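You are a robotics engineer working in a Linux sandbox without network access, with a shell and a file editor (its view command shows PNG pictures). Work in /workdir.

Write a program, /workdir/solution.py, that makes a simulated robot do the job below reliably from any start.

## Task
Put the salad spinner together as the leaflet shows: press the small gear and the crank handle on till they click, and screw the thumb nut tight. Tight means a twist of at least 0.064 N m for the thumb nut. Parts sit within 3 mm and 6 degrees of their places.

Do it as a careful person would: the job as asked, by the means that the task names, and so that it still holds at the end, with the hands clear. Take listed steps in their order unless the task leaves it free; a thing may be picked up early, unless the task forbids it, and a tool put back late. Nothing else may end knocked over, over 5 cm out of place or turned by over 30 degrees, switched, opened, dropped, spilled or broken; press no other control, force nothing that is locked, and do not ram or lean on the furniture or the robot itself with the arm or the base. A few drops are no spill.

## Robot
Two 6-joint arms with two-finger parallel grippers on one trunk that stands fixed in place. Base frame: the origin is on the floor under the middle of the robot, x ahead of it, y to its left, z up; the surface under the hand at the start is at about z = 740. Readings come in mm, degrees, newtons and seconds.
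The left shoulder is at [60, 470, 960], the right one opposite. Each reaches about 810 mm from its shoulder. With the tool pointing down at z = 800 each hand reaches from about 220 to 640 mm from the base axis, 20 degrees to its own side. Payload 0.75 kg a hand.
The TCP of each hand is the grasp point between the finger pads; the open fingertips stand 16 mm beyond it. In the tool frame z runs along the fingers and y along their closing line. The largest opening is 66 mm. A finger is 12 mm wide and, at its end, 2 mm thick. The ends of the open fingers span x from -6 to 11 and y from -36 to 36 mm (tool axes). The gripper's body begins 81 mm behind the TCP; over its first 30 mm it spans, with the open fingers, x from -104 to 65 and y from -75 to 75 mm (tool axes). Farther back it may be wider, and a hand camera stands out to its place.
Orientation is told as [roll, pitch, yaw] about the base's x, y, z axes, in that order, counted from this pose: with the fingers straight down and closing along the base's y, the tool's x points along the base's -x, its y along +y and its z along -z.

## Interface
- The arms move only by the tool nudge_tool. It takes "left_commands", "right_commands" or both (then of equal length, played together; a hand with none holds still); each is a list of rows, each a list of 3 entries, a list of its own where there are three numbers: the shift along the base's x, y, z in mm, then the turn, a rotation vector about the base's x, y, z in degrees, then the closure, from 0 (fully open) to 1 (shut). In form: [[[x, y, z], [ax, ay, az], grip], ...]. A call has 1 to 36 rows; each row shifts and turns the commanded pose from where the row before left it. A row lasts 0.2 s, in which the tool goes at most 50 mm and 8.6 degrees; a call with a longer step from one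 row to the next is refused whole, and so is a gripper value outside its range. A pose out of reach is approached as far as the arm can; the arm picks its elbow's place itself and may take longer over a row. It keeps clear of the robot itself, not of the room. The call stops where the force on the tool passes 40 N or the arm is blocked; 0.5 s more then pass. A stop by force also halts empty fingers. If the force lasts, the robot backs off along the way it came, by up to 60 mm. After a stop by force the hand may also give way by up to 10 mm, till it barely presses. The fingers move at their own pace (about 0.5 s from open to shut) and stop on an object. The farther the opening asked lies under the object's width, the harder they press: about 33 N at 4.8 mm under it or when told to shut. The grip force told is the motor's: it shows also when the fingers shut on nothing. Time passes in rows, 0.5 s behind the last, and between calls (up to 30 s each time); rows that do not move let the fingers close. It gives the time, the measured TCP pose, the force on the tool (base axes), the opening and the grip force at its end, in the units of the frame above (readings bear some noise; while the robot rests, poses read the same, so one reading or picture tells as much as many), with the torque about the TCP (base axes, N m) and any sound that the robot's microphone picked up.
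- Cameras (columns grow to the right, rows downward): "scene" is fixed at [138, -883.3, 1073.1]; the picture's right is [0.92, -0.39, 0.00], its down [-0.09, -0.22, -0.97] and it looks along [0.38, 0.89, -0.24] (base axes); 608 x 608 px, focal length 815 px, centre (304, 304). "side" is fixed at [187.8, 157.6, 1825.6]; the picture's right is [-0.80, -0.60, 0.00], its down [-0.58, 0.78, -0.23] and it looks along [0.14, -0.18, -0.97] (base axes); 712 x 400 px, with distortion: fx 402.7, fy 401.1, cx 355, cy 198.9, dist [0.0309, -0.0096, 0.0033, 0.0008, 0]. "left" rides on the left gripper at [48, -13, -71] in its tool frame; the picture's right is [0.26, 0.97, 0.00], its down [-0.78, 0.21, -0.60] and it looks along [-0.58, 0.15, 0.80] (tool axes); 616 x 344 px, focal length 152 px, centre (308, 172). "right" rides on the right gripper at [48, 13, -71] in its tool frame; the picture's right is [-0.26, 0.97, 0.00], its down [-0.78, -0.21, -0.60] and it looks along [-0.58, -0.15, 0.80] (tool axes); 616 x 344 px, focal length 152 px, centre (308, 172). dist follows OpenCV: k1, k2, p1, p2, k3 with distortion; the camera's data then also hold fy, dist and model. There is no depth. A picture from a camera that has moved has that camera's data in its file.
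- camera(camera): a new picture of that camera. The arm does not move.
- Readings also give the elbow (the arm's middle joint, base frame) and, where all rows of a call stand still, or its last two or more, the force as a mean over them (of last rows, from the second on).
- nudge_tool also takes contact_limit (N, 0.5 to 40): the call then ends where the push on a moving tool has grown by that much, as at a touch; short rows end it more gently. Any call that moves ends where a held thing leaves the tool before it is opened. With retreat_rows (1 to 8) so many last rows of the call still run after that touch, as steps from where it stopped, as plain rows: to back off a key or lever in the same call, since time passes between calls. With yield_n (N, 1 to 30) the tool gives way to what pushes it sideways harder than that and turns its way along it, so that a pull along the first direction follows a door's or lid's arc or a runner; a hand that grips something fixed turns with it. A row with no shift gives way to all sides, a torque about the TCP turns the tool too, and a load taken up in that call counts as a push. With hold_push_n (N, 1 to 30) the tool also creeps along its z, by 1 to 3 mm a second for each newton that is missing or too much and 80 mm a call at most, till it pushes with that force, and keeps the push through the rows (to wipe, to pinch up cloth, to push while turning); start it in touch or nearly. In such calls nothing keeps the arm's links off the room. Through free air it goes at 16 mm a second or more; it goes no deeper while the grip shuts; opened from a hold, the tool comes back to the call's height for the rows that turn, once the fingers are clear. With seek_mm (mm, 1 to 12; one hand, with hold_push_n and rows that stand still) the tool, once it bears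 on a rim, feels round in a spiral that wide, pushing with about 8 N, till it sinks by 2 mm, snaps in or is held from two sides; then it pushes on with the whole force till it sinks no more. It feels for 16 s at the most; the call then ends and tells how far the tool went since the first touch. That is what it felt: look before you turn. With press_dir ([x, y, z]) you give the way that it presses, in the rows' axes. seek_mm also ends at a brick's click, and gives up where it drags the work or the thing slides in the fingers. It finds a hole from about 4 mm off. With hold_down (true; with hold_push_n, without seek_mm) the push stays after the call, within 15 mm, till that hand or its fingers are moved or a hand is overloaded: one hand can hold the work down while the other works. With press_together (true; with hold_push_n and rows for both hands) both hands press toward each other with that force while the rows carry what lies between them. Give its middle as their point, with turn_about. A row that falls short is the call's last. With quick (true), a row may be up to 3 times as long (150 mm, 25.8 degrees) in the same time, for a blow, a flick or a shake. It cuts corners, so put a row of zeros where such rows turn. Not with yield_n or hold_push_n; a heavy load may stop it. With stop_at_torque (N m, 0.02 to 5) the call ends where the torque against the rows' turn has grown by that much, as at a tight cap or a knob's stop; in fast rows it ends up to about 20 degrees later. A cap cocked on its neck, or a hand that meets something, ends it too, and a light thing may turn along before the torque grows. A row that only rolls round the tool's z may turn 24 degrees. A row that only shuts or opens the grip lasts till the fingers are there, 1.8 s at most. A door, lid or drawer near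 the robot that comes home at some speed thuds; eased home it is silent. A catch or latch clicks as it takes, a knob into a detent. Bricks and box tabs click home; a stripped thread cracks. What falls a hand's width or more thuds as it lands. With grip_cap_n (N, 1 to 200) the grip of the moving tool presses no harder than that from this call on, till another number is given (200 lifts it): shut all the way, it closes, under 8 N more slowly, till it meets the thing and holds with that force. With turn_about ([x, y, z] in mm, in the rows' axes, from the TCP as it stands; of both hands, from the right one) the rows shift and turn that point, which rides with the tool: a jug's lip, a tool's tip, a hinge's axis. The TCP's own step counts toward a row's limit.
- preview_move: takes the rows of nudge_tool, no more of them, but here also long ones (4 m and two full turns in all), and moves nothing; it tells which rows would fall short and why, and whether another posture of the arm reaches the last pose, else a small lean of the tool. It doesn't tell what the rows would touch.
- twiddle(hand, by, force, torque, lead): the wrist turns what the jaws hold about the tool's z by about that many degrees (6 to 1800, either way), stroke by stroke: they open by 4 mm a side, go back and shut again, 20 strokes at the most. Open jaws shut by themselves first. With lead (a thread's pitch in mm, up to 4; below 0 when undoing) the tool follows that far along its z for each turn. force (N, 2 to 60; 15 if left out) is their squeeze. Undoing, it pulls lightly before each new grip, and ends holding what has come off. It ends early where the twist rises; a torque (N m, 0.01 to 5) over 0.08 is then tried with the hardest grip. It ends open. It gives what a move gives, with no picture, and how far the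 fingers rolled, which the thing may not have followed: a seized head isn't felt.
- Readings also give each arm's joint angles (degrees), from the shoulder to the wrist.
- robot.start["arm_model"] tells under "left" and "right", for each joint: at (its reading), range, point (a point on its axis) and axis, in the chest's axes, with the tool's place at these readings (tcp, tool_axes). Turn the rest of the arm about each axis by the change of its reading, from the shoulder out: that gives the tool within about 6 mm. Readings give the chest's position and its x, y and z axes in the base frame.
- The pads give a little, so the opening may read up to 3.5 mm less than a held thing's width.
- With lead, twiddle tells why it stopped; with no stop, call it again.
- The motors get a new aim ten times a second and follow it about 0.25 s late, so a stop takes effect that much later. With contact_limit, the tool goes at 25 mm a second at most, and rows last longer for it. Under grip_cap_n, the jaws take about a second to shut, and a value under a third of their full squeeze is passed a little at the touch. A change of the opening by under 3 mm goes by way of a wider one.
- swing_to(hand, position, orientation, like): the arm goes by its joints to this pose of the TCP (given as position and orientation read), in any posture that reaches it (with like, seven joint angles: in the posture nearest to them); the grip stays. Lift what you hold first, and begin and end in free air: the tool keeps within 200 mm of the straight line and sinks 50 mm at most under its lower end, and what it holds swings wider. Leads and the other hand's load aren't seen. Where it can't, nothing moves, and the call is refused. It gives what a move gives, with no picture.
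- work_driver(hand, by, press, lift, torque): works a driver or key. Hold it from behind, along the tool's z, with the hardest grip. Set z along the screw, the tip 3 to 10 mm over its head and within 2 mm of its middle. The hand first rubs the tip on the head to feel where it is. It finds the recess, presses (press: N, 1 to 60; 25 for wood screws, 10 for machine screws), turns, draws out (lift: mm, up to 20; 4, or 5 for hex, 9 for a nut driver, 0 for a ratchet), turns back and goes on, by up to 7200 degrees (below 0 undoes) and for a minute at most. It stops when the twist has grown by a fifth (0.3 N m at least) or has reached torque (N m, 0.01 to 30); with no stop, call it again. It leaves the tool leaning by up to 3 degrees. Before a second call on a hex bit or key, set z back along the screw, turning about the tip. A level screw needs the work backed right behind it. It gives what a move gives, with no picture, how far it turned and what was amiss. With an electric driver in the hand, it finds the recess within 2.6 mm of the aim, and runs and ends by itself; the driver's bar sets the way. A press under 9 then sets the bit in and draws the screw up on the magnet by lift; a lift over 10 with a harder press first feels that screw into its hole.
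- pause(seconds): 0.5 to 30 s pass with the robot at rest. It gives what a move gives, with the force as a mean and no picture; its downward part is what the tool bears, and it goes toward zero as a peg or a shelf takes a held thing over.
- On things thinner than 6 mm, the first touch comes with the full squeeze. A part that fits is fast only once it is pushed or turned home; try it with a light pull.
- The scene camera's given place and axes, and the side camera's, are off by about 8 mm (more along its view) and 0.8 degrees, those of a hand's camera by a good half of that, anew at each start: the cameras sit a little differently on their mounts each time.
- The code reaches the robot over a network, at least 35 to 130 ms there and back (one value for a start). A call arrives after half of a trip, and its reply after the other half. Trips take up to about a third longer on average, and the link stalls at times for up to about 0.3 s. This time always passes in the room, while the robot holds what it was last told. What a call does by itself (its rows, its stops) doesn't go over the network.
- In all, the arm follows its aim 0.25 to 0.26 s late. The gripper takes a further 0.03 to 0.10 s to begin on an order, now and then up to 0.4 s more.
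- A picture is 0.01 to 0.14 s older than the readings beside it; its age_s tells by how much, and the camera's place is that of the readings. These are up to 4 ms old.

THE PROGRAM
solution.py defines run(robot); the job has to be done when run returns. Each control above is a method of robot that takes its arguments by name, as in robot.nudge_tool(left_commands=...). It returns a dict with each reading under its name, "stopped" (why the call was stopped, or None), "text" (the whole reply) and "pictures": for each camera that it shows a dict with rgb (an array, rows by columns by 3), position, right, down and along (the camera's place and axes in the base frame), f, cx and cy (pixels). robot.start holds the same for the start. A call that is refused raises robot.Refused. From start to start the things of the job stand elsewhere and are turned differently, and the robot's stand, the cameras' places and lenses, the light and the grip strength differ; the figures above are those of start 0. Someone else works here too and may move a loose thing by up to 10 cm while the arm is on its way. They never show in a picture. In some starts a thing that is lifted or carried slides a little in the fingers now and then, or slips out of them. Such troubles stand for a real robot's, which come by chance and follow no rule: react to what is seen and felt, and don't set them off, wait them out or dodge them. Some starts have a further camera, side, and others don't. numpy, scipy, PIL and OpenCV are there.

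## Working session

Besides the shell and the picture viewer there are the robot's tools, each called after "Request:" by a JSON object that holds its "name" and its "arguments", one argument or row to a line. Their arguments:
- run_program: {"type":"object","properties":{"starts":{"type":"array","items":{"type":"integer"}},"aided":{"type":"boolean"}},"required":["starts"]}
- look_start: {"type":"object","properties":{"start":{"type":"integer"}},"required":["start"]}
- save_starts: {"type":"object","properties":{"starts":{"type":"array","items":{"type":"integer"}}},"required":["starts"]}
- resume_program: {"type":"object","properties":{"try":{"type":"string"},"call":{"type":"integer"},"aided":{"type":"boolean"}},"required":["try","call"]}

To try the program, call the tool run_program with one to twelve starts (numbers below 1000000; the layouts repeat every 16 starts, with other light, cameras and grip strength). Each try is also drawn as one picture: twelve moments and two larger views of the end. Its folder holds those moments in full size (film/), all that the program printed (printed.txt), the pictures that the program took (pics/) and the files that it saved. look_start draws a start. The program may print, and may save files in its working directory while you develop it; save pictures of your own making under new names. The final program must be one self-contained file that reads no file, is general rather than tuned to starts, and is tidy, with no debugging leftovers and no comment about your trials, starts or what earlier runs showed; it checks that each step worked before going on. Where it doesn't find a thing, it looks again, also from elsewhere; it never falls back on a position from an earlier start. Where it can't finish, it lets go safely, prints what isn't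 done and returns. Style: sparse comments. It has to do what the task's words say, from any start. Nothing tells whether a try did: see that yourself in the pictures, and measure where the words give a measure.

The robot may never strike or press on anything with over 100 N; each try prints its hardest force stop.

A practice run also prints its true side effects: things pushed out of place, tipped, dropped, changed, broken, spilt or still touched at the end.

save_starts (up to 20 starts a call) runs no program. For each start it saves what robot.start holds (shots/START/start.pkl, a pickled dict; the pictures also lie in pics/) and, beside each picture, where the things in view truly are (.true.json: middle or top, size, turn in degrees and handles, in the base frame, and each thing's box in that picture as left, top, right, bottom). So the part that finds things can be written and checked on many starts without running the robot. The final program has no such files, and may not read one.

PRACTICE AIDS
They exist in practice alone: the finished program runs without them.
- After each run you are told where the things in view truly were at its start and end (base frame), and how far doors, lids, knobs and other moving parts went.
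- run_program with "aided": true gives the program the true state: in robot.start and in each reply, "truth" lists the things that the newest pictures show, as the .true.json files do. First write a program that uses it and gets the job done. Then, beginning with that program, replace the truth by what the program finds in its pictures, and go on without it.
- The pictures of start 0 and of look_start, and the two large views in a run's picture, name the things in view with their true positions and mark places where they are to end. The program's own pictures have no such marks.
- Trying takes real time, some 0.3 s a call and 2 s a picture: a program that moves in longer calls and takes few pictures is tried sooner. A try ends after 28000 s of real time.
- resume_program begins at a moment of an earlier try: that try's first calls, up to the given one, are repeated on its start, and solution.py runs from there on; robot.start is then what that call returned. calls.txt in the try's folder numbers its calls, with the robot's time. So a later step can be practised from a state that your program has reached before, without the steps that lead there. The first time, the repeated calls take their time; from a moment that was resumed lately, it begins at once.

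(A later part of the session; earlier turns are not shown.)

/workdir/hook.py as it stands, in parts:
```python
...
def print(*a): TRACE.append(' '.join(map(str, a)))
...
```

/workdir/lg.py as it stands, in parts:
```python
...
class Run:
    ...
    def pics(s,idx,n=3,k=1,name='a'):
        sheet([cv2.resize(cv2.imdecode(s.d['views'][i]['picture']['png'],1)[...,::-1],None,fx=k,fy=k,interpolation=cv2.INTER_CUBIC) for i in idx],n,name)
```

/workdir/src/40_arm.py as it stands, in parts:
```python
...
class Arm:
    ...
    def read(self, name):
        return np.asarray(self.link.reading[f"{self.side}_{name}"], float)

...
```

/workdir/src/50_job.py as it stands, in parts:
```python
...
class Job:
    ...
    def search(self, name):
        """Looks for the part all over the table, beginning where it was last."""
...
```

```bash
cd /workdir && for s in 225 230; do sed -n '/^== 8/,$p' runs/069_start$s/trace.txt | cut -c1-190 | grep -v find_nut | head -32; echo; done; python3 - <<'E'
from lg import *
r=Run('069_start225'); import re
n=int(re.search(r'== 9 at call (\d+)',open(r.dir+'trace.txt').read())[1]); idx=[i for i,v in enumerate(r.d['views']) if v['call']>=n][:6]
r.pics(idx); print([(f['view'],f['name'],round(f['result'][2],2),f['result'][0]) for f in r.fits if f['view'] in idx[:4] and f['name']=='wheel'])
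E
```

```text
== 8 at call 266 clock 306.5 pics 54 cpu 19 wall 223
 269 inspect: wheel (438.8,-6.1,841.8 y-135 t0.1 s0.67/152) T(429,-10 z841 y-135 t0)
 273 inspect: wheel (435.8,-2.6,842.0 y-135 t0.1 s0.60/147) T(429,-10 z841 y-135 t0)
 278 reach_round_nut: l lean18 q6 -101 str551 tcp 434.1,0.9,886.3 T(435,-3 z871 y-141 t0) T(467,36 z820 y-129 t0) T(466,36 z740 y-90 t0)
 290 inspect: wheel (429.7,73.6,842.1 y96 t0.3 s0.66/154) T(429,82 z841 y95 t0)
 290 swing_lid: T(430,73 z871 y124 t0) T(467,37 z820 y136 t0) T(466,36 z807 y-114 t0) T(466,36 z740 y-90 t0)
 293 inspect: wheel (430.0,73.3,841.7 y96 t0.3 s0.68/157) T(429,82 z841 y95 t0)
 298 reach_round_nut: l lean1 q6 -148 str559 tcp 429.3,72.4,885.8 T(430,73 z871 y124 t0) T(467,37 z820 y136 t0) T(466,36 z740 y-90 t0)
 300 roll: 298 tcp 430.9,72.4,887.8 q6 150 T-0.03 F-3 w26.4 T(430,72 z873 y-174 t2) T(463,35 z819 y132 t2)
 305 roll: 300 tcp 431.4,71.2,887.9 q6 149 T0.05 F-1 w26.0 T(428,72 z870 y-113 t0) T(462,34 z820 y133 t0)
 310 roll: 300 tcp 431.0,72.2,885.4 q6 149 T0.03 F-0 w26.5 T(431,72 z869 y-53 t1) T(463,32 z819 y129 t1)
 315 roll: 300 tcp 430.8,72.2,885.5 q6 150 T-0.01 F1 w26.5 T(431,72 z868 y8 t1) T(462,32 z819 y129 t1)
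 320 roll: 299 tcp 431.0,73.1,884.2 q6 149 T-0.05 F-1 w26.7 T(430,73 z866 y69 t0) T(462,33 z819 y129 t0)
 325 roll: 300 tcp 431.8,72.5,885.1 q6 149 T0.02 F1 w26.7 T(431,72 z865 y131 t0) T(462,32 z820 y128 t0)
 330 roll: 300 tcp 432.4,73.8,884.6 q6 149 T0.02 F1 w26.7 T(431,73 z864 y-167 t0) T(462,33 z819 y127 t0)
   [335] stopped in row 10 (left hand): the torque grew by the amount asked; the commanded pose is now the measured one
 335 roll: 300 tcp 433.4,74.1,884.6 q6 -76 T-0.03 F-0 w26.8 T(435,75 z864 y119 t0) T(463,33 z819 y123 t0)
 342 roll: 2 tcp 434.8,75.8,884.1 q6 -75 T0.14 F13 w26.9 T(435,76 z863 y118 t0) T(462,33 z820 y123 t0)
 343 roll: 2 tcp 434.9,75.8,884.1 q6 -72 T0.13 F13 w26.9 T(435,76 z863 y115 t0) T(462,33 z820 y123 t0)
 344 roll: 2 tcp 434.9,75.8,884.1 q6 -69 T0.11 F12 w26.9 T(435,76 z863 y113 t0) T(462,33 z820 y123 t0)
 345 roll: 2 tcp 435.3,75.5,884.0 q6 -67 T0.2 F9 w26.9 T(435,76 z863 y111 t0) T(463,33 z819 y123 t0)
 346 roll: 2 tcp 435.3,75.4,883.7 q6 -65 T0.17 F9 w26.9 T(435,75 z863 y111 t0) T(462,32 z819 y122 t0)
 351 inspect: wheel (435.3,75.7,841.8 y76 t0.7 s0.68/161) T(438,84 z841 y76 t0)
== 9 at call 351 clock 455.4 pics 61 cpu 23 wall 336
 353 inspect: wheel (435.3,76.0,841.8 y76 t0.5 s0.67/162) T(438,84 z841 y76 t0)
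 358 reach_round_nut: l lean23 q6 13 str473 tcp 429.9,80.3,882.9 T(436,75 z863 y111 t0) T(462,32 z820 y122 t0) T(464,33 z740 y-88 t0)
Trouble: the wheel is nowhere to be seen.
Trouble: the wheel is nowhere to be seen.
Trouble: the wheel is nowhere to be seen.
Trouble: the wheel is nowhere to be seen.
Trouble: the wheel is nowhere to be seen.
Trouble: the wheel is nowhere to be seen.

== 8 at call 313 clock 334.4 pics 61 cpu 22 wall 245
 316 inspect: wheel (474.8,-31.6,840.1 y-123 t0.2 s0.63/152) T(473,-43 z841 y-124 t0)
 320 inspect: wheel (488.7,-30.8,839.0 y-123 t0.2 s0.57/126) T(473,-43 z841 y-124 t0)
 325 reach_round_nut: l lean33 q6 -106 str549 tcp 483.4,-24.4,880.9 T(478,-35 z871 y115 t0) T(508,6 z820 y-126 t0) T(508,5 z740 y-96 t0)
 358 search: wheel (476.7,62.7,840.4 y98 t0.0 s0.58/64) T(468,66 z841 y97 t0)
 360 inspect: wheel (478.1,61.1,839.6 y98 t0.5 s0.64/154) T(468,66 z841 y97 t0)
 360 swing_lid: T(469,56 z871 y13 t0) T(501,17 z820 y130 t0) T(501,17 z807 y-134 t0) T(501,15 z740 y-110 t0)
 363 inspect: wheel (477.9,61.3,839.6 y98 t0.2 s0.68/163) T(468,66 z841 y97 t0)
   [364] left hand out of reach, approached as far as the arm can: row 19 (row 19: the arm is stretched; short by 3.0 mm and 3.0 degrees)
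 369 reach_round_nut: l lean0 q6 -152 str598 tcp 478.3,62.0,881.7 T(469,56 z871 y13 t0) T(501,17 z820 y130 t0) T(501,15 z740 y-110 t0)
   [371] left hand out of reach, approached as far as the arm can: row 11 (row 11: the arm is stretched; short by 2.0 mm and 11.0 degrees)
 371 roll: 302 tcp 478.9,63.0,892.4 q6 44 T0.0 F4 w26.7 T(469,59 z876 y177 t4) T(495,17 z817 y123 t4)
 376 inspect: wheel (473.8,60.9,846.2 y96 t0.7 s0.61/154) T(465,66 z845 y95 t3)
Trouble: the nut is not tight.
 379 inspect: wheel (474.1,60.9,845.9 y95 t0.7 s0.62/146) T(465,66 z845 y95 t3)
   [380] left hand out of reach, approached as far as the arm can: row 19 (row 19: the arm is stretched; short by 3.0 mm and 6.0 degrees)
 384 reach_round_nut: l lean0 q6 -152 str599 tcp 475.6,60.4,890.6 T(466,56 z876 y-170 t3) T(496,16 z817 y128 t3) T(501,15 z740 y-110 t0)
 386 roll: 302 tcp 479.4,63.3,884.3 q6 150 T0.01 F0 w26.3 T(470,59 z873 y-116 t2) T(496,16 z818 y122 t2)
Trouble: the wheel is nowhere to be seen.
Trouble: the wheel is nowhere to be seen.
Trouble: the wheel is nowhere to be seen.
Trouble: the wheel is nowhere to be seen.
Trouble: the wheel is nowhere to be seen.
NOT DONE screw the thumb nut tight

[(60, 'wheel', 0.66, array([435.33,  75.69, 841.73])), (60, 'wheel', 0.57, array([435.22,  75.73, 842.22])), (60, 'wheel', 0.65, array([435.35,  75.68, 841.73])), (60, 'wheel', 0.29, array([438.57,  77.34, 842.84])), (60, 'wheel', 0.57, array([435.21,  75.96, 841.66])), (60, 'wheel', 0.25, array([435.67,  79.15, 840.4 ])), (60, 'wheel', 0.53, array([435.3 ,  75.48, 840.77])), (60, 'wheel', 0.22, array([432.41,  74.66, 839.92])), (60, 'wheel', 0.68, array([435.28,  75.67, 841.78])), (60, 'wheel', 0.24, array([435.55,  73.15, 840.12])), (61, 'wheel', 0.64, array([435.3 ,  76.05, 841.8 ])), (61, 'wheel',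 0.64, array([435.31,  76.05, 841.8 ])), (61, 'wheel', 0.66, array([435.32,  76.04, 841.8 ])), (61, 'wheel', 0.66, array([435.32,  76.04, 841.81])), (61, 'wheel', 0.67, array([435.3 ,  76.03, 841.76])), (61, 'wheel', 0.66, array([435.29,  76.04, 841.74])), (61, 'wheel', 0.23, array([432.7 ,  76.68, 841.89])), (61, 'wheel', 0.25, array([432.64,  76.66, 841.97])), (61, 'wheel', 0.65, array([435.31,  76.03, 841.75])), (61, 'wheel', 0.65, array([435.31,  76.03, 841.74]))]
```

View /workdir/v/a.png

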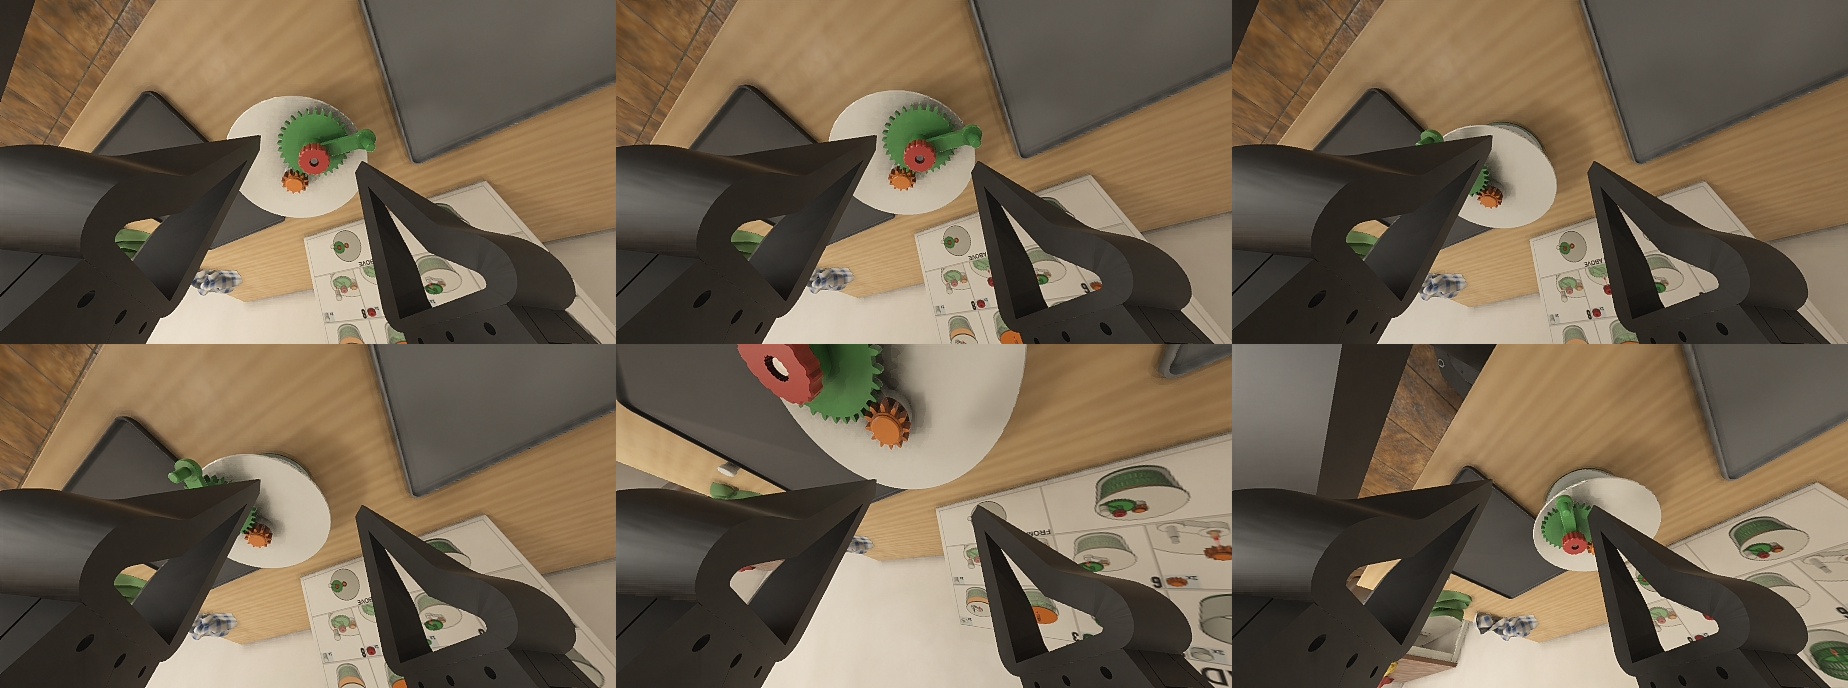

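```bash
cd /workdir && wc -l src/*.py && cat src/50_job.py
```

```text
  116 src/10_geometry.py
  175 src/20_vision.py
  117 src/30_shapes.py
  179 src/35_find.py
  273 src/40_arm.py
  850 src/50_job.py
 1710 total


# ---------------------------------------------------------------- the table

class Table:
    """A map of where the bare top shows, where it ends and where the trays stand."""

    CORNER, SIZE, STEP = np.array([160.0, -640.0]), (150, 320), 4.0

    def __init__(self, views, parts):
        self.cells = np.dstack([*(np.indices(self.SIZE) * self.STEP + self.CORNER[:, None, None]), np.zeros(self.SIZE)])
        wood = self.mosaic(views, lambda view: view.colour("wood"))
        covered = (wood < 0.5) & (self.distance(parts["bowl"].p) > 78)
        self.tray = cv2.morphologyEx(covered.astype(np.uint8), cv2.MORPH_OPEN, np.ones((21, 21), np.uint8))
        self.margin = sum(cv2.distanceTransform(m, cv2.DIST_L2, 5) for m in (self.tray, 1 - self.tray)) * self.STEP
        self.front = min(pose.p[0] - FACES[name][0] for name, pose in parts.items())
        light, x = self.mosaic(views, lambda view: view.rgb @ view.arm.gain)[:, 110:220] + 1, self.cells[:-6, 0, 0]
        darker = x[(np.median(light[:-6] / light[6:], 1) < 0.85) & (x < self.front)]
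        self.edge = max(darker, default=self.front)

    def mosaic(self, views, layer):
        return np.max([view.from_above(layer(view) * view.clear(), TABLE, self.CORNER, self.SIZE, self.STEP)
                       for view in views], 0)

    def distance(self, p):
        return np.linalg.norm(self.cells - flat(p), axis=2)

    def cell(self, p):
        return np.unravel_index(np.argmin(self.distance(p)), self.SIZE)

    def height(self, p):
        return TABLE + 4.0 * self.tray[self.cell(p)]

    def rims(self, p):
        """The trays' rims near p, as upright cylinders: x, y, radius, top."""
        cells = self.cells[(self.tray > 0) & (self.margin <= self.STEP) & (self.distance(p) < 70)]
        return np.c_[cells[:, :2], np.tile([4.0, TABLE + 12], (len(cells), 1))]

    def best(self, cost, what):
        if not np.isfinite(cost.min()):
            raise Failed(f"there is no free place for the {what}")
        p = self.cells[np.unravel_index(np.argmin(cost), self.SIZE)]
        return flat(p, self.height(p))


# ---------------------------------------------------------------- the job

HEIGHTS = {"bowl": 86, "basket": 64, "disc": 44, "lid": 54, "gear": 14, "wheel": 37, "nut": 14, "handle": 30}
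WIDTHS = {"basket": 24, "disc": 10.5, "lid": 29, "gear": 31, "wheel": 20.5, "nut": 25.7, "handle": 22}
# how high over a part's underside the fingertips stay
TIPS = {"basket": 14, "disc": 11, "lid": 10.5, "gear": 2, "wheel": 10, "nut": 3.5, "handle": 12}
SMALL = ("gear", "wheel", "nut", "handle")
# what a part goes on, how far off its axis, the heights at which it enters and sits, what it may lack, the push
Seat = namedtuple("Seat", "parent x entry home slack force")
SEATS = {
    "basket": Seat("bowl", 0, 25, 9, 5.0, 4), "disc": Seat("basket", 0, 64, 58, 3.0, 4),
    "lid": Seat("disc", 0, 44, 13, 3.5, 4), "gear": Seat("lid", 0, 31, 21, 2.5, 16),
    "wheel": Seat("lid", STUD, 54, 21, 3.0, 4), "nut": Seat("wheel", 0, 33, 30, 1.5, 4),
    "handle": Seat("wheel", PIN, 37, 22, 2.5, 16),
}
CLICKS = ("gear", "handle")
FREE_STROKES = 6  # of 300 degrees, after which the nut nears the end of its thread


def tool_frame(yaw, lean):
    return spin(yaw) @ rot([0, -lean, 0]) @ DOWN


def tool_yaw(R):
    return heading(R[:, 1]) - 90


def placed(name, pose):
    return [pose.p + solid @ pose.R.T for solid in SHAPES[name].solids]


def stud_error(p, R):
    """How far the stud of a lid in that pose points past the right shoulder."""
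    return wrap(heading(shoulder("right") - p) - heading(R[:, 0]))


def clearance(points, cylinders):
    """How near the points come to each of these upright cylinders: x, y, radius, top."""
    sideways = np.linalg.norm(points[:, None, :2] - cylinders[:, :2], axis=2) - cylinders[:, 2]
    return np.maximum(sideways, points[:, None, 2] - cylinders[:, 3]).min(0)


def elbow_room(offset):
    """By how much the gripper clears the spinner and its crank when it picks something at that offset from it."""
    offset, crank = offset[..., :2], 60 * unit([-0.55, -0.83])
    return np.minimum(np.linalg.norm(offset, axis=-1) - 145, np.linalg.norm(offset - crank, axis=-1) - 135)


def gripper_points(width):
    body = np.mgrid[-104:66:13, -75:76:15, -141:-80:30].reshape(3, -1).T
    camera = np.mgrid[35:66:15, -30:31:15, -62:-61].reshape(3, -1).T
    fingers = [(a + (b - a) * t) for s in finger_solids(width) for a, b in zip(s[:4], s[4:]) for t in (0, 0.2, 0.5)]
    return np.vstack([body, camera, fingers])


class Job:
    def __init__(self, robot):
        self.link = Link(robot)
        self.arms = {side: Arm(self.link, side) for side in SIDE}
        self.calibration = Calibration(self.arms.values())
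        self.parts, self.mounted, self.views = {}, ["bowl"], []
        self.doubted, self.carriers, self.blocked, self.strokes = set(), {}, {}, 0
        self.table, self.spot = None, np.array([390.0, 0.0, TABLE])
        self.beyond_pin = deque([1.7, 2.9, 3.6, 2.9, 0.7])  # where to aim the handle, whose push tips the pin outward

    @property
    def ceiling(self):
        """The height at which a part or the fingertips pass over everything."""
        return max([TABLE + HEIGHTS["bowl"]] + [pose.p[2] + HEIGHTS[name] for name, pose in self.parts.items()]) + 30

    # ------------------------------------------------------------ looking round

    def park(self, arm):
        rest = np.array([300.0, self.spot[1] + 350.0 * SIDE[arm.side], 1000.0])
        if norm(arm.pose[0] - rest) > 40:
            arm.closure = 0.0
            arm.travel(rest, tool_frame(heading(self.spot - rest), 0), self.ceiling + 40, 45.0)

    def other(self, side):
        return self.arms["left" if side == "right" else "right"]

    def take(self, side):
        """That arm, with the other one out of its way."""
        self.park(self.other(side))
        return self.arms[side]

    def nearest(self, p):
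        return self.take(min(SIDE, key=lambda side: norm(shoulder(side) - p)))

    def lean_for(self, arm, p, reach=REACH):
        """How far the tool has to lean away from the shoulder to get to p."""
        yaw = heading(p - arm.shoulder)
        return next((a for a in range(41) if arm.stretch(p, tool_frame(yaw, a)) < reach), 41)

    def look_from(self, arm, p, height=0.0):
        p = flat(p, max(height, self.ceiling + 10))
        R = tool_frame(heading(p - arm.shoulder), min(self.lean_for(arm, p), 30))
        arm.closure = 0.0
        arm.travel(arm.drawn_in(p, R), R, p[2], 45.0)
        return arm.look()

    def set_up_cameras(self):
        self.views = []
        for side, arm in self.arms.items():
            views = [arm.look()]
            arm.bias += views[0].read[0] - arm.read("position")
            for x in (500, 320):
                arm.travel(np.array([x, 240.0 * SIDE[side], 1000.0]), DOWN, 960.0, 45.0)
                views.append(arm.look())
            arm.lens = calibrate_lens(side, views)
            for view in views:
                view.place().maps.clear()
            arm.gain = white_balance(views[-1])
            for view in views:
                view.maps.clear()
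            self.views += views

    def survey(self):
        self.set_up_cameras()
        self.calibration.sightings, close = [], []
        for view in self.views:
            for name in ("lid", "disc"):
                pose = detect(view, name)
                if pose and pose.score > 0.7:
                    self.calibration.add(view, name, pose, TABLE + 4, name)
        self.calibration.update()
        self.find_in_survey()
        for side, name in (("left", "disc"), ("right", "lid")):
            arm, group = self.take(side), name
            for back in (70, -30):
                p = (self.parts.get(name) or self.search(name)).p
                view = self.look_from(arm, p - back * unit(flat(p - arm.shoulder)))
                pose = detect(view, name, near=p, within=130)
                if pose:
                    group += " moved" * (norm(flat(pose.p - p)) > 18)
                    self.calibration.add(view, name, pose, TABLE + 4, group)
                    self.parts[name] = pose
            close.append(view)
            self.calibration.update()
        self.find_in_survey()
        for name in FACES:
            if name not in self.parts:
                self.search(name)
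        for view in close:
            self.review(view.place(), view.p)
        self.table = Table(self.views, self.parts)

    def taken_up(self, name):
        """Where a loose part can't be, since a large one stands there."""
        return [(pose.p, 85) for other, pose in self.parts.items() if name in SMALL and other not in SMALL]

    def find_in_survey(self):
        for name in FACES:
            found = [(pose.score / (1 + (norm(flat(pose.p - view.eye)) / 400) ** 2), pose) for view in self.views
                     for pose in [detect(view.place(), name, avoid=self.taken_up(name))] if pose]
            if found:
                self.parts[name] = max(found, key=lambda c: c[0])[1]

    def review(self, view, about):
        """Notes where the loose parts round that place have been moved to; tells whether any was."""
        moved = False
        for name, old in self.parts.items():
            if name not in self.mounted + [view.arm.holds] and norm(flat(old.p - about)) < FACES[name][0] + 210:
                pose = detect(view, name, near=old.p, within=115, avoid=self.taken_up(name), known=old.R)
                if pose and pose.score > 0.4 and norm(flat(pose.p - old.p)) > 35:
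                    self.parts[name], moved = pose, True
        return moved

    def level_of(self, name):
        """The height of a mounted part's underside."""
        return TABLE if name == "bowl" else self.level_of(SEATS[name].parent) + SEATS[name].home

    def search(self, name):
        """Looks for the part all over the table, beginning where it was last."""
        places = [np.array([x, y, 0.0]) for y in (-420, -220, 0, 220, 420) for x in (340, 500)]
        last = self.parts[name].p if name in self.parts else places[2]
        levels = [(self.level_of(name), ())] if name in self.mounted else [(TABLE + 2, self.taken_up(name))]
        if "lid" in self.mounted and name not in self.mounted:
            levels.append((self.level_of("lid") + 9, [(self.entry(name), 6)]))
        found, least = [], 0.3 if name in SMALL and name not in self.mounted else 0.5
        for place in [last] + sorted(places, key=lambda p: norm(flat(p - last))):
            view = self.look_from(self.nearest(place), place, 920.0)
            for level, avoid in levels:
                pose = detect(view, name, level, place, 260, avoid, least=least)
                if pose and (level < TABLE + 15 or norm(flat(pose.p - self.parts["bowl"].p)) < 130):
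                    found.append(pose)
            if any(pose.support > 0.5 for pose in found):
                break
        if not found:
            raise Failed(f"the {name} is nowhere to be seen")
        self.parts[name] = max(found, key=lambda pose: (pose.support > 0.5, pose.score))
        return self.parts[name]

    def inspect(self, arm, name):
        """A close look with the open hand at a part of the spinner; what is mounted is taken to have moved along."""
        for _ in range(3):
            old = self.parts[name].p
            view = self.look_from(self.take(arm.side), old - 15 * unit(flat(old - arm.shoulder)))
            pose = detect(view, name, self.level_of(name), old, 130, known=self.parts[name].R) or self.search(name)
            for other in self.mounted:
                self.parts[other].p = self.parts[other].p + flat(pose.p - old) * (self.parts[other] is not pose)
            self.parts[name] = pose
            if norm(flat(pose.p - old)) < 25:
                if name == "wheel":
                    self.find_middle(view, pose.p)
                return view
        raise Failed(f"the {name} can't be seen from close by")

    def find_middle(self, view, stud):
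        """Notes where the spinner stands under its stud, for the lid turns easily."""
        lid = detect(view, "lid", self.level_of("lid"), stud, STUD + 20)
        if lid and abs(norm(flat(stud - lid.p)) - STUD) < 4:
            self.parts["lid"].R = spin(heading(stud - lid.p))
            for name in ("bowl", "basket", "disc", "lid", "gear"):
                self.parts[name].p = flat(lid.p, self.parts[name].p[2])

    # ------------------------------------------------------------ picking up and setting down

    def obstacles(self, name):
        found = [(*pose.p[:2], 92 if other == "bowl" else FACES[other][0] + 3,
                  pose.p[2] + {"lid": 10, "disc": 11, "wheel": 22}.get(other, HEIGHTS[other]))
                 for other, pose in self.parts.items() if other != name]
        pegs = [(*self.parts[other].at(x)[:2], 6, self.parts[other].p[2] + HEIGHTS[other])
                for other, x in (("disc", 0), ("lid", STUD), ("wheel", PIN)) if other != name]
        return np.array(found + pegs)

    def grasps(self, arm, name, lean):
        """Ways to take the part, as cost and tool's pose. A standing one is taken with at least that lean."""
        pose = self.parts[name]
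        if lies(pose):
            end, axis = (pose.at(PIN, 21), 0) if name == "wheel" else (pose.at(0, 23), 2)
            ways = [(0, -35), *product((0, 180), (0, 15, 30))]
            if on_its_head(name, pose):
                end, ways = pose.at(0, 19), product(range(0, 360, 45), (-35,))
            for turn, tilt in ways:
                R = tool_frame(heading(pose.R[:, axis]) + turn, tilt)
                yield (tilt + 35) * 2, end - R @ [3, 0, 8], R
            return
        tipped = swing(UP, pose.R[:, 2]) if tilt_of(pose.R) > 3 else np.eye(3)
        middle, span, ways = heading(pose.p - arm.shoulder), 150, {0: 0.0}
        if name in ("lid", "wheel"):
            middle, span = heading(-pose.R[:, 0]), 20
        if name == "lid":
            inward = heading(arm.shoulder - self.spot)
            ways = {back: abs(stud_error(self.spot, spin(inward + back))) for back in (0, 180)}
        for turn, back in product(range(-span, span + 1, 10), ways):
            tilt = lean
            while tilt < 41:
                R = tool_frame(middle + turn + back, tilt)
                low = min((R @ [x, 0, 15.65])[2] for x in (-1, 8.65))
                p, R = pose.p + tipped @ flat(-R @ [2.5, 0, 10], TIPS[name] - low), tipped @ R
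                if arm.stretch(p + 40 * UP, R) < REACH:
                    yield tilt + abs(turn) / span * 3 + ways[back], p, R
                    tilt += 7 if name in SMALL else 40
                tilt += 2

    def plan_grasp(self, arm, name, lean, kept=None):
        """The cost and the tool's pose of the best grasp; one close to the orientation kept is preferred."""
< truncated lines 312-552 >
...ar.R[:, 0]) - outward, 30), 12))

    def bowl_change(self, before):
        """How much of the bowl's foot differs from an earlier picture of the idle hand."""
        now, bowl = before.arm.look(), self.parts["bowl"].p
        foot = np.vstack([turned((r, 0), (r, 20)) for r in range(56, 100, 4)])
        foot = now.pixels(bowl + foot[foot @ unit(flat(now.eye - bowl)) > 15])

        def hues(view):
            layers = [view.sample(gaussian_filter(layer, 1) + 15, foot) for layer in np.moveaxis(view.rgb, 2, 0)]
            return np.diff(np.log(layers), axis=0)

        change = hues(before) - hues(now)
        return np.mean(np.linalg.norm(change - np.median(change, 1)[:, None], axis=0) > 0.09)

    def measure(self, arm):
        """Looks at the held part and at what it goes on; gives how high it stands over its seat."""
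        view, name = arm.look(), arm.holds
        seat = SEATS[name]
        part, parent = self.measure_held(arm, view), self.parts[seat.parent]
        if name == "handle":
            view.hide(view.hidden + placed("nut", Pose(parent.at(0, 22))))
        if name in SMALL:
            turn = 3.0 if seat.parent == "wheel" else 0.01
            pose = fit(SHAPES[seat.parent], view, parent, (6, 3, 2, 1.5), (4, 4, 2), 1.0, turn)
            if pose.support > 0.35:
                self.parts[seat.parent] = parent = pose
            elif part.p[2] > self.entry(name)[2] + (18 if pose.support > 0.15 else 4):
                raise Failed(f"the {seat.parent} is not where it was")
        gap = part.p[2] - parent.at(seat.x, seat.home)[2]
        unseen = not part.support and (name in SMALL or gap > seat.entry - seat.home)
        if unseen or gap < -6 or name == "handle" and tilt_of(part.R) > 14:
            raise Failed(f"the {name} sits askew in the fingers")
        return gap

    def lid_under_handle(self, arm, lid):
        view = arm.look()
        view.hide(placed("handle", arm.part_pose()) + placed("wheel", self.parts["wheel"]))
        guesses = [Pose(lid.p + shift, lid.R) for shift in [0] + [5 * toward(a) for a in range(0, 360, 90)]]
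        return max((fit(SHAPES["lid"], view, guess, (8, 4, 2, 1.5), (4, 4, 4), 4.0) for guess in guesses),
                   key=lambda pose: pose.support)

    def press_on_pin(self, arm, p, Q):
        """Feeds the handle bit by bit past the pin's top at p, then on till it clicks. False if it catches there."""
        level = self.lid_under_handle(arm, self.parts["lid"])
        for depth in (0, 4):
            left = arm.push(*arm.tool_pose(p - depth * UP, Q), 0.0)
            lid = self.lid_under_handle(arm, level)
            tips = lid.support < 0.7 * level.support or tilt_of(lid.R) > 3.2
            if self.link.snapped:
                return True
            if tips or left > 2.5:
                self.beyond_pin.rotate(-1)
                return False
        arm.push(*arm.tool_pose(flat(arm.part_pose().p, p[2] - 20), Q), SEATS["handle"].force)
        if not self.link.snapped:
            raise Failed("the handle does not click on")
        return True

    def insert(self, arm, name, Q):
        """Brings the held part down on its seat; where it catches, tries again a little to the side."""
        seat = SEATS[name]
        depth, self.link.snapped = seat.entry - seat.home, False
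        out = unit(flat(self.entry(name) - arm.shoulder))
        across, stride = np.cross(UP, out), 1.3 if name in SMALL else 3.0
        for a, b in [(0, 0), (0, 0), (-1, 0), (1, 0), (0, 1), (0, -1), *product((1.5, -1.5), repeat=2)]:
            target = lambda: self.entry(name) + stride * (a * out + b * across)
            above = arm.tool_pose(target() + (10 if name == "handle" else 8) * UP, Q)
            if arm.stretch(*above) > REACH + 15:
                raise Failed(f"the {name} sits askew in the fingers")
            arm.lower(*above)
            if self.measure(arm) > depth:
                arm.aim(arm.held.p, target(), 0.55 if name in ("nut", "handle") else 0.8)
            arm.dip(max(arm.part_pose().p[2] - target()[2], 0) + 3)
            if name == "handle":
                if self.press_on_pin(arm, target(), Q):
                    return
                arm.rise(22, 5.0)
                self.measure(arm)
                continue
            home = target() - (depth + 5) * UP
            arm.push(*arm.tool_pose(home, Q), 0.0)
            if name in CLICKS and self.link.snapped:
                return
            gap = self.measure(arm)
            if gap < depth - 2 or gap < seat.slack:
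                arm.push(*arm.tool_pose(flat(arm.part_pose().p, home[2]), Q), seat.force)
                if name in CLICKS and self.link.snapped:
                    return
                gap = self.measure(arm) if gap > seat.slack else gap
            if gap < seat.slack:
                return
            if name == "wheel" and gap < 13:
                Q = spin(wrap(heading(Q[:, 0]) + 4 - heading(self.entry(name) - self.parts["gear"].p), 12)
                         + heading(self.entry(name) - self.parts["gear"].p))
            arm.rise(max(depth - gap, 0) + (9 if name == "nut" else 16), 5.0)
        raise Failed(f"the {name} does not go on")

    def seated(self, arm, name):
        """Looks whether the part sits in its place."""
        seat = SEATS[name]
        home = self.parts[seat.parent].at(seat.x, seat.home)
        view = self.look_from(arm, home - 15 * unit(flat(home - arm.shoulder)))
        pose = detect(view, name, home[2], home, 45, known=self.parts[name].R)
        if pose is None:
            return False
        self.parts[name] = pose
        off = 25 if name in ("basket", "lid") else 7  # these two only sink when centred, and may take the bowl along
        return norm(flat(pose.p - home)) < off and pose.p[2] - home[2] < seat.slack + 1.5 and tilt_of(pose.R) < 4

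    def press_home(self, arm, name):
        """Presses on the part's top with the shut fingers."""
        if self.seated(arm, name):
            R, top = arm.pose[1], self.parts[name].at(0, HEIGHTS[name])
            p = top - R @ [3.8, 0, 15.65]
            arm.closure = 1.0
            arm.travel(p + 25 * UP, R, 0.0, 15.0)
            arm.lower(p + 4 * UP, R)
            arm.push(p - 8 * UP, R, 28.0, 3.0)
            arm.rise(35)

    def put_on(self, name):
        if name in self.carriers and name not in self.mounted and self.seated(self.take(self.carriers[name]), name):
            return self.mounted.append(name)
        arm, lean, needed = self.choose_arm(name, self.entry(name))
        if name in SMALL and needed > max(lean + 8, 20):
            self.set_aside(name)
            arm, lean, _ = self.choose_arm(name, self.entry(name))
        covers = name not in SMALL and norm(flat(self.parts[name].p - self.parts["bowl"].p)) < 60
        view = self.inspect(arm, name if covers else SEATS[name].parent)
        if name == "basket" and norm(flat(self.parts["bowl"].p - self.spot)) > 30:
            self.make_room()
            view = self.inspect(self.take(arm.side), "bowl")
        if name == "wheel":
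            gear = detect(view, "gear", self.level_of("gear"), self.parts["lid"].p, 20)
            self.parts["gear"] = gear or self.parts["gear"]
        before, target = None, self.entry(name)
        if name not in SMALL:
            before, self.carriers[name] = self.other(arm.side).look(), arm.side
        self.pick(arm, name, self.lean_for(arm, target + 35 * UP, REACH - 15))
        if lies(self.parts[name]):
            raise Failed(f"the {name} has fallen over")
        if name == "wheel":
            Q = self.meshing_turn(target)
        else:
            Q = self.lid_turn(arm, target) if name == "lid" else self.level_turn(arm, target)
        self.carry(arm, target + 25 * UP if name in SMALL else flat(target, self.ceiling), Q)
        self.measure(arm)
        if before and name not in self.doubted and self.bowl_change(before) > 0.16:
            self.doubted.add(name)
            raise Failed("the spinner seems to have been moved")
        self.insert(arm, name, Q)
        self.release(arm)
        if name in CLICKS and not self.link.snapped:
            self.press_home(arm, name)
        seated = self.seated(arm, name)
        if not (self.link.snapped if name in CLICKS else seated):
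            raise Failed(f"the {name} is not home")
        self.mounted += [name] * (name not in self.mounted)

    def turn_lid(self):
        """Puts the lid on anew if its stud points away from the right arm."""
        for _ in range(3):
            if abs(stud_error(self.parts["lid"].p, self.parts["lid"].R)) > 50:
                self.put_on("lid")

    # ------------------------------------------------------------ the thumb nut

    def find_nut(self, view):
        wheel = self.parts["wheel"]
        nut = detect(view, "nut", min(self.parts["nut"].p[2], wheel.p[2] + 27), wheel.p, 40)
        if nut is None:
            raise Failed("the nut is not on the stud")
        self.parts["nut"] = nut
        return flat(nut.p, wheel.p[2] + 43)

    def reach_round_nut(self, arm, p, R):
        p = p + 15 * (-UP - R[:, 2])
        arm.closure = 1 - 38 / OPEN
        arm.travel(p + 35 * UP, R, 0.0)
        if not arm.lower(p + UP, R):
            raise Failed("the fingers don't get round the nut")
        arm.send([arm.joints])

    def pinch_nut(self, arm, force):
        arm.grip(0, grip_cap_n=force)
        return abs(arm.width - WIDTHS["nut"]) < 2.5

    def swing_lid(self, point, side):
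        """Turns the lid, pushing the nut with the open fingers, till that point over it faces that shoulder."""
        arm = self.nearest(self.parts["lid"].p)
        angle = wrap(heading(shoulder(side) - self.parts["lid"].p) - heading(point - self.parts["lid"].p))
        p = self.find_nut(self.inspect(arm, "wheel"))
        middle = flat(self.parts["lid"].p, p[2])
        arc = [(a, middle + spin(a) @ (p - middle)) for a in np.linspace(0, angle, int(abs(angle) / 15) + 2)]
        lean = max(self.lean_for(arm, q + 35 * UP, REACH - 20) for _, q in arc)
        R = rot(lean * unit(np.cross(p - arm.shoulder, UP))) @ tool_frame(heading(middle - p), 0)
        self.reach_round_nut(arm, p, R)
        offset = arm.pose[0] - p
        for a, q in arc[1:]:
            arm.move(q + offset, R @ spin(-a), 5.0)
        arm.rise(35)
        self.find_nut(self.inspect(arm, "wheel"))

    def face_nut(self):
        """The arm that is nearest to the nut, and where its tool has to stand."""
        arm = self.nearest(self.parts["nut"].p)
        p, R = arm.pose
        arm.swing_to(arm.drawn_in(p + 30 * UP, R), R)
        return arm, self.find_nut(self.inspect(arm, "wheel"))

    def turn_till_tight(self, arm, free):
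        """Small turns at the thread's end, bearing down so that the spinner stays put. free is the idle torque."""
        p, R = arm.pose
        arm.move(p - 4 * UP, R)
        twists = []
        for _ in range(12):
            arm.roll(2.5)
            twists.append(arm.read("torque")[2] - free)
            tight = twists[-1] > 0.22 or sum(twists[-2:]) > 0.32
            if tight:
                break
        arm.send([arm.joints])
        return tight or sorted(twists)[-3] > 0.11

    def screw_nut(self):
        arm, p = self.face_nut()
        least, side = min((norm(flat(self.parts["lid"].p - shoulder(side))) - STUD, side) for side in SIDE)
        if norm(flat(p - arm.shoulder)) > max(UPRIGHT_REACH, least + 8):
            self.swing_lid(p, side)
            arm, p = self.face_nut()
        self.reach_round_nut(arm, p, tool_frame(heading(p - arm.shoulder) + 150, 0))
        free, tight = [0.0], False
        for _ in range(14):
            if not self.pinch_nut(arm, 15):
                break
            stopped = arm.roll(150 - arm.twist, 20.0 if self.strokes < FREE_STROKES else 9.0, stop_at_torque=0.08)
            self.strokes += 1
            free += [] if stopped else [arm.read("torque")[2]]
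            arm.grip(37)
            miss = p - arm.pose[0]
            if stopped and abs(miss[2]) < 7:
                arm.roll(min(100 - arm.twist, 0))
                with suppress(Failed):  # the fingers may hide it
                    p = self.find_nut(arm.look())
                arm.aim(np.zeros(3), flat(p, arm.pose[0][2]), 1.2)
                tight = self.pinch_nut(arm, 20) and self.turn_till_tight(arm, np.median(free))
            if stopped or np.abs(miss).max() > 7:
                break
            arm.play_rows([(0.6 * miss * (np.abs(miss) > [1.5, 1.5, 2.0]), np.zeros(3))])
            arm.roll(-150 - arm.twist)
        arm.grip(38, grip_cap_n=200)
        arm.rise(35)
        self.find_nut(self.inspect(arm, "wheel"))
        if not tight or self.parts["nut"].p[2] - self.parts["wheel"].p[2] > 26.5:
            raise Failed("the nut is not tight")

    def turn_crank(self):
        for _ in range(2):
            if self.lean_for(self.arms["right"], self.entry("handle") + 35 * UP, REACH - 15) > 22:
                self.swing_lid(self.entry("handle"), "right")

    # ------------------------------------------------------------ the whole job

    def let_go(self):
        """Sets down what a hand still holds, and draws the hands up."""
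        for arm in self.arms.values():
            name = arm.holds
            if name and arm.width > 0.5 * WIDTHS[name]:
                arm.rise(max(self.ceiling - arm.part_pose().p[2], 0), 8.0)
                self.put_aside(arm)
            elif arm.pose[0][2] < self.ceiling - 10:
                arm.grip(min(arm.width + 14, OPEN), grip_cap_n=200)
                arm.rise(self.ceiling + 10 - arm.pose[0][2])
            arm.holds = None

    def attempt(self, step, tries=6):
        for _ in range(tries):
            try:
                self.let_go()
                step()
                return True
            except Failed as trouble:
                print(f"Trouble: {trouble}.")
        return False

    def steps(self):
        put = lambda name: lambda: self.put_on(name)
        return [("find the parts", self.survey), ("set the bowl in reach", self.make_room),
                ("put the basket in", put("basket")), ("put the drive disc on", put("disc")),
                ("put the lid on", put("lid")), ("turn the lid's stud into reach", self.turn_lid),
                ("press the small gear on", put("gear")), ("put the crank wheel on", put("wheel")),
                ("put the thumb nut on", put("nut")), ("screw the thumb nut tight", self.screw_nut),
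                ("turn the crank into reach", self.turn_crank), ("press the crank handle on", put("handle"))]

    def clear_hands(self):
        for arm in self.arms.values():
            self.park(arm)


def run(robot):
    job = Job(robot)
    steps = job.steps()
    while steps and job.attempt(steps[0][1]):
        steps.pop(0)
    job.attempt(job.clear_hands)
    print("Not done: " + "; ".join(words for words, _ in steps) if steps else "The salad spinner is put together.")
```

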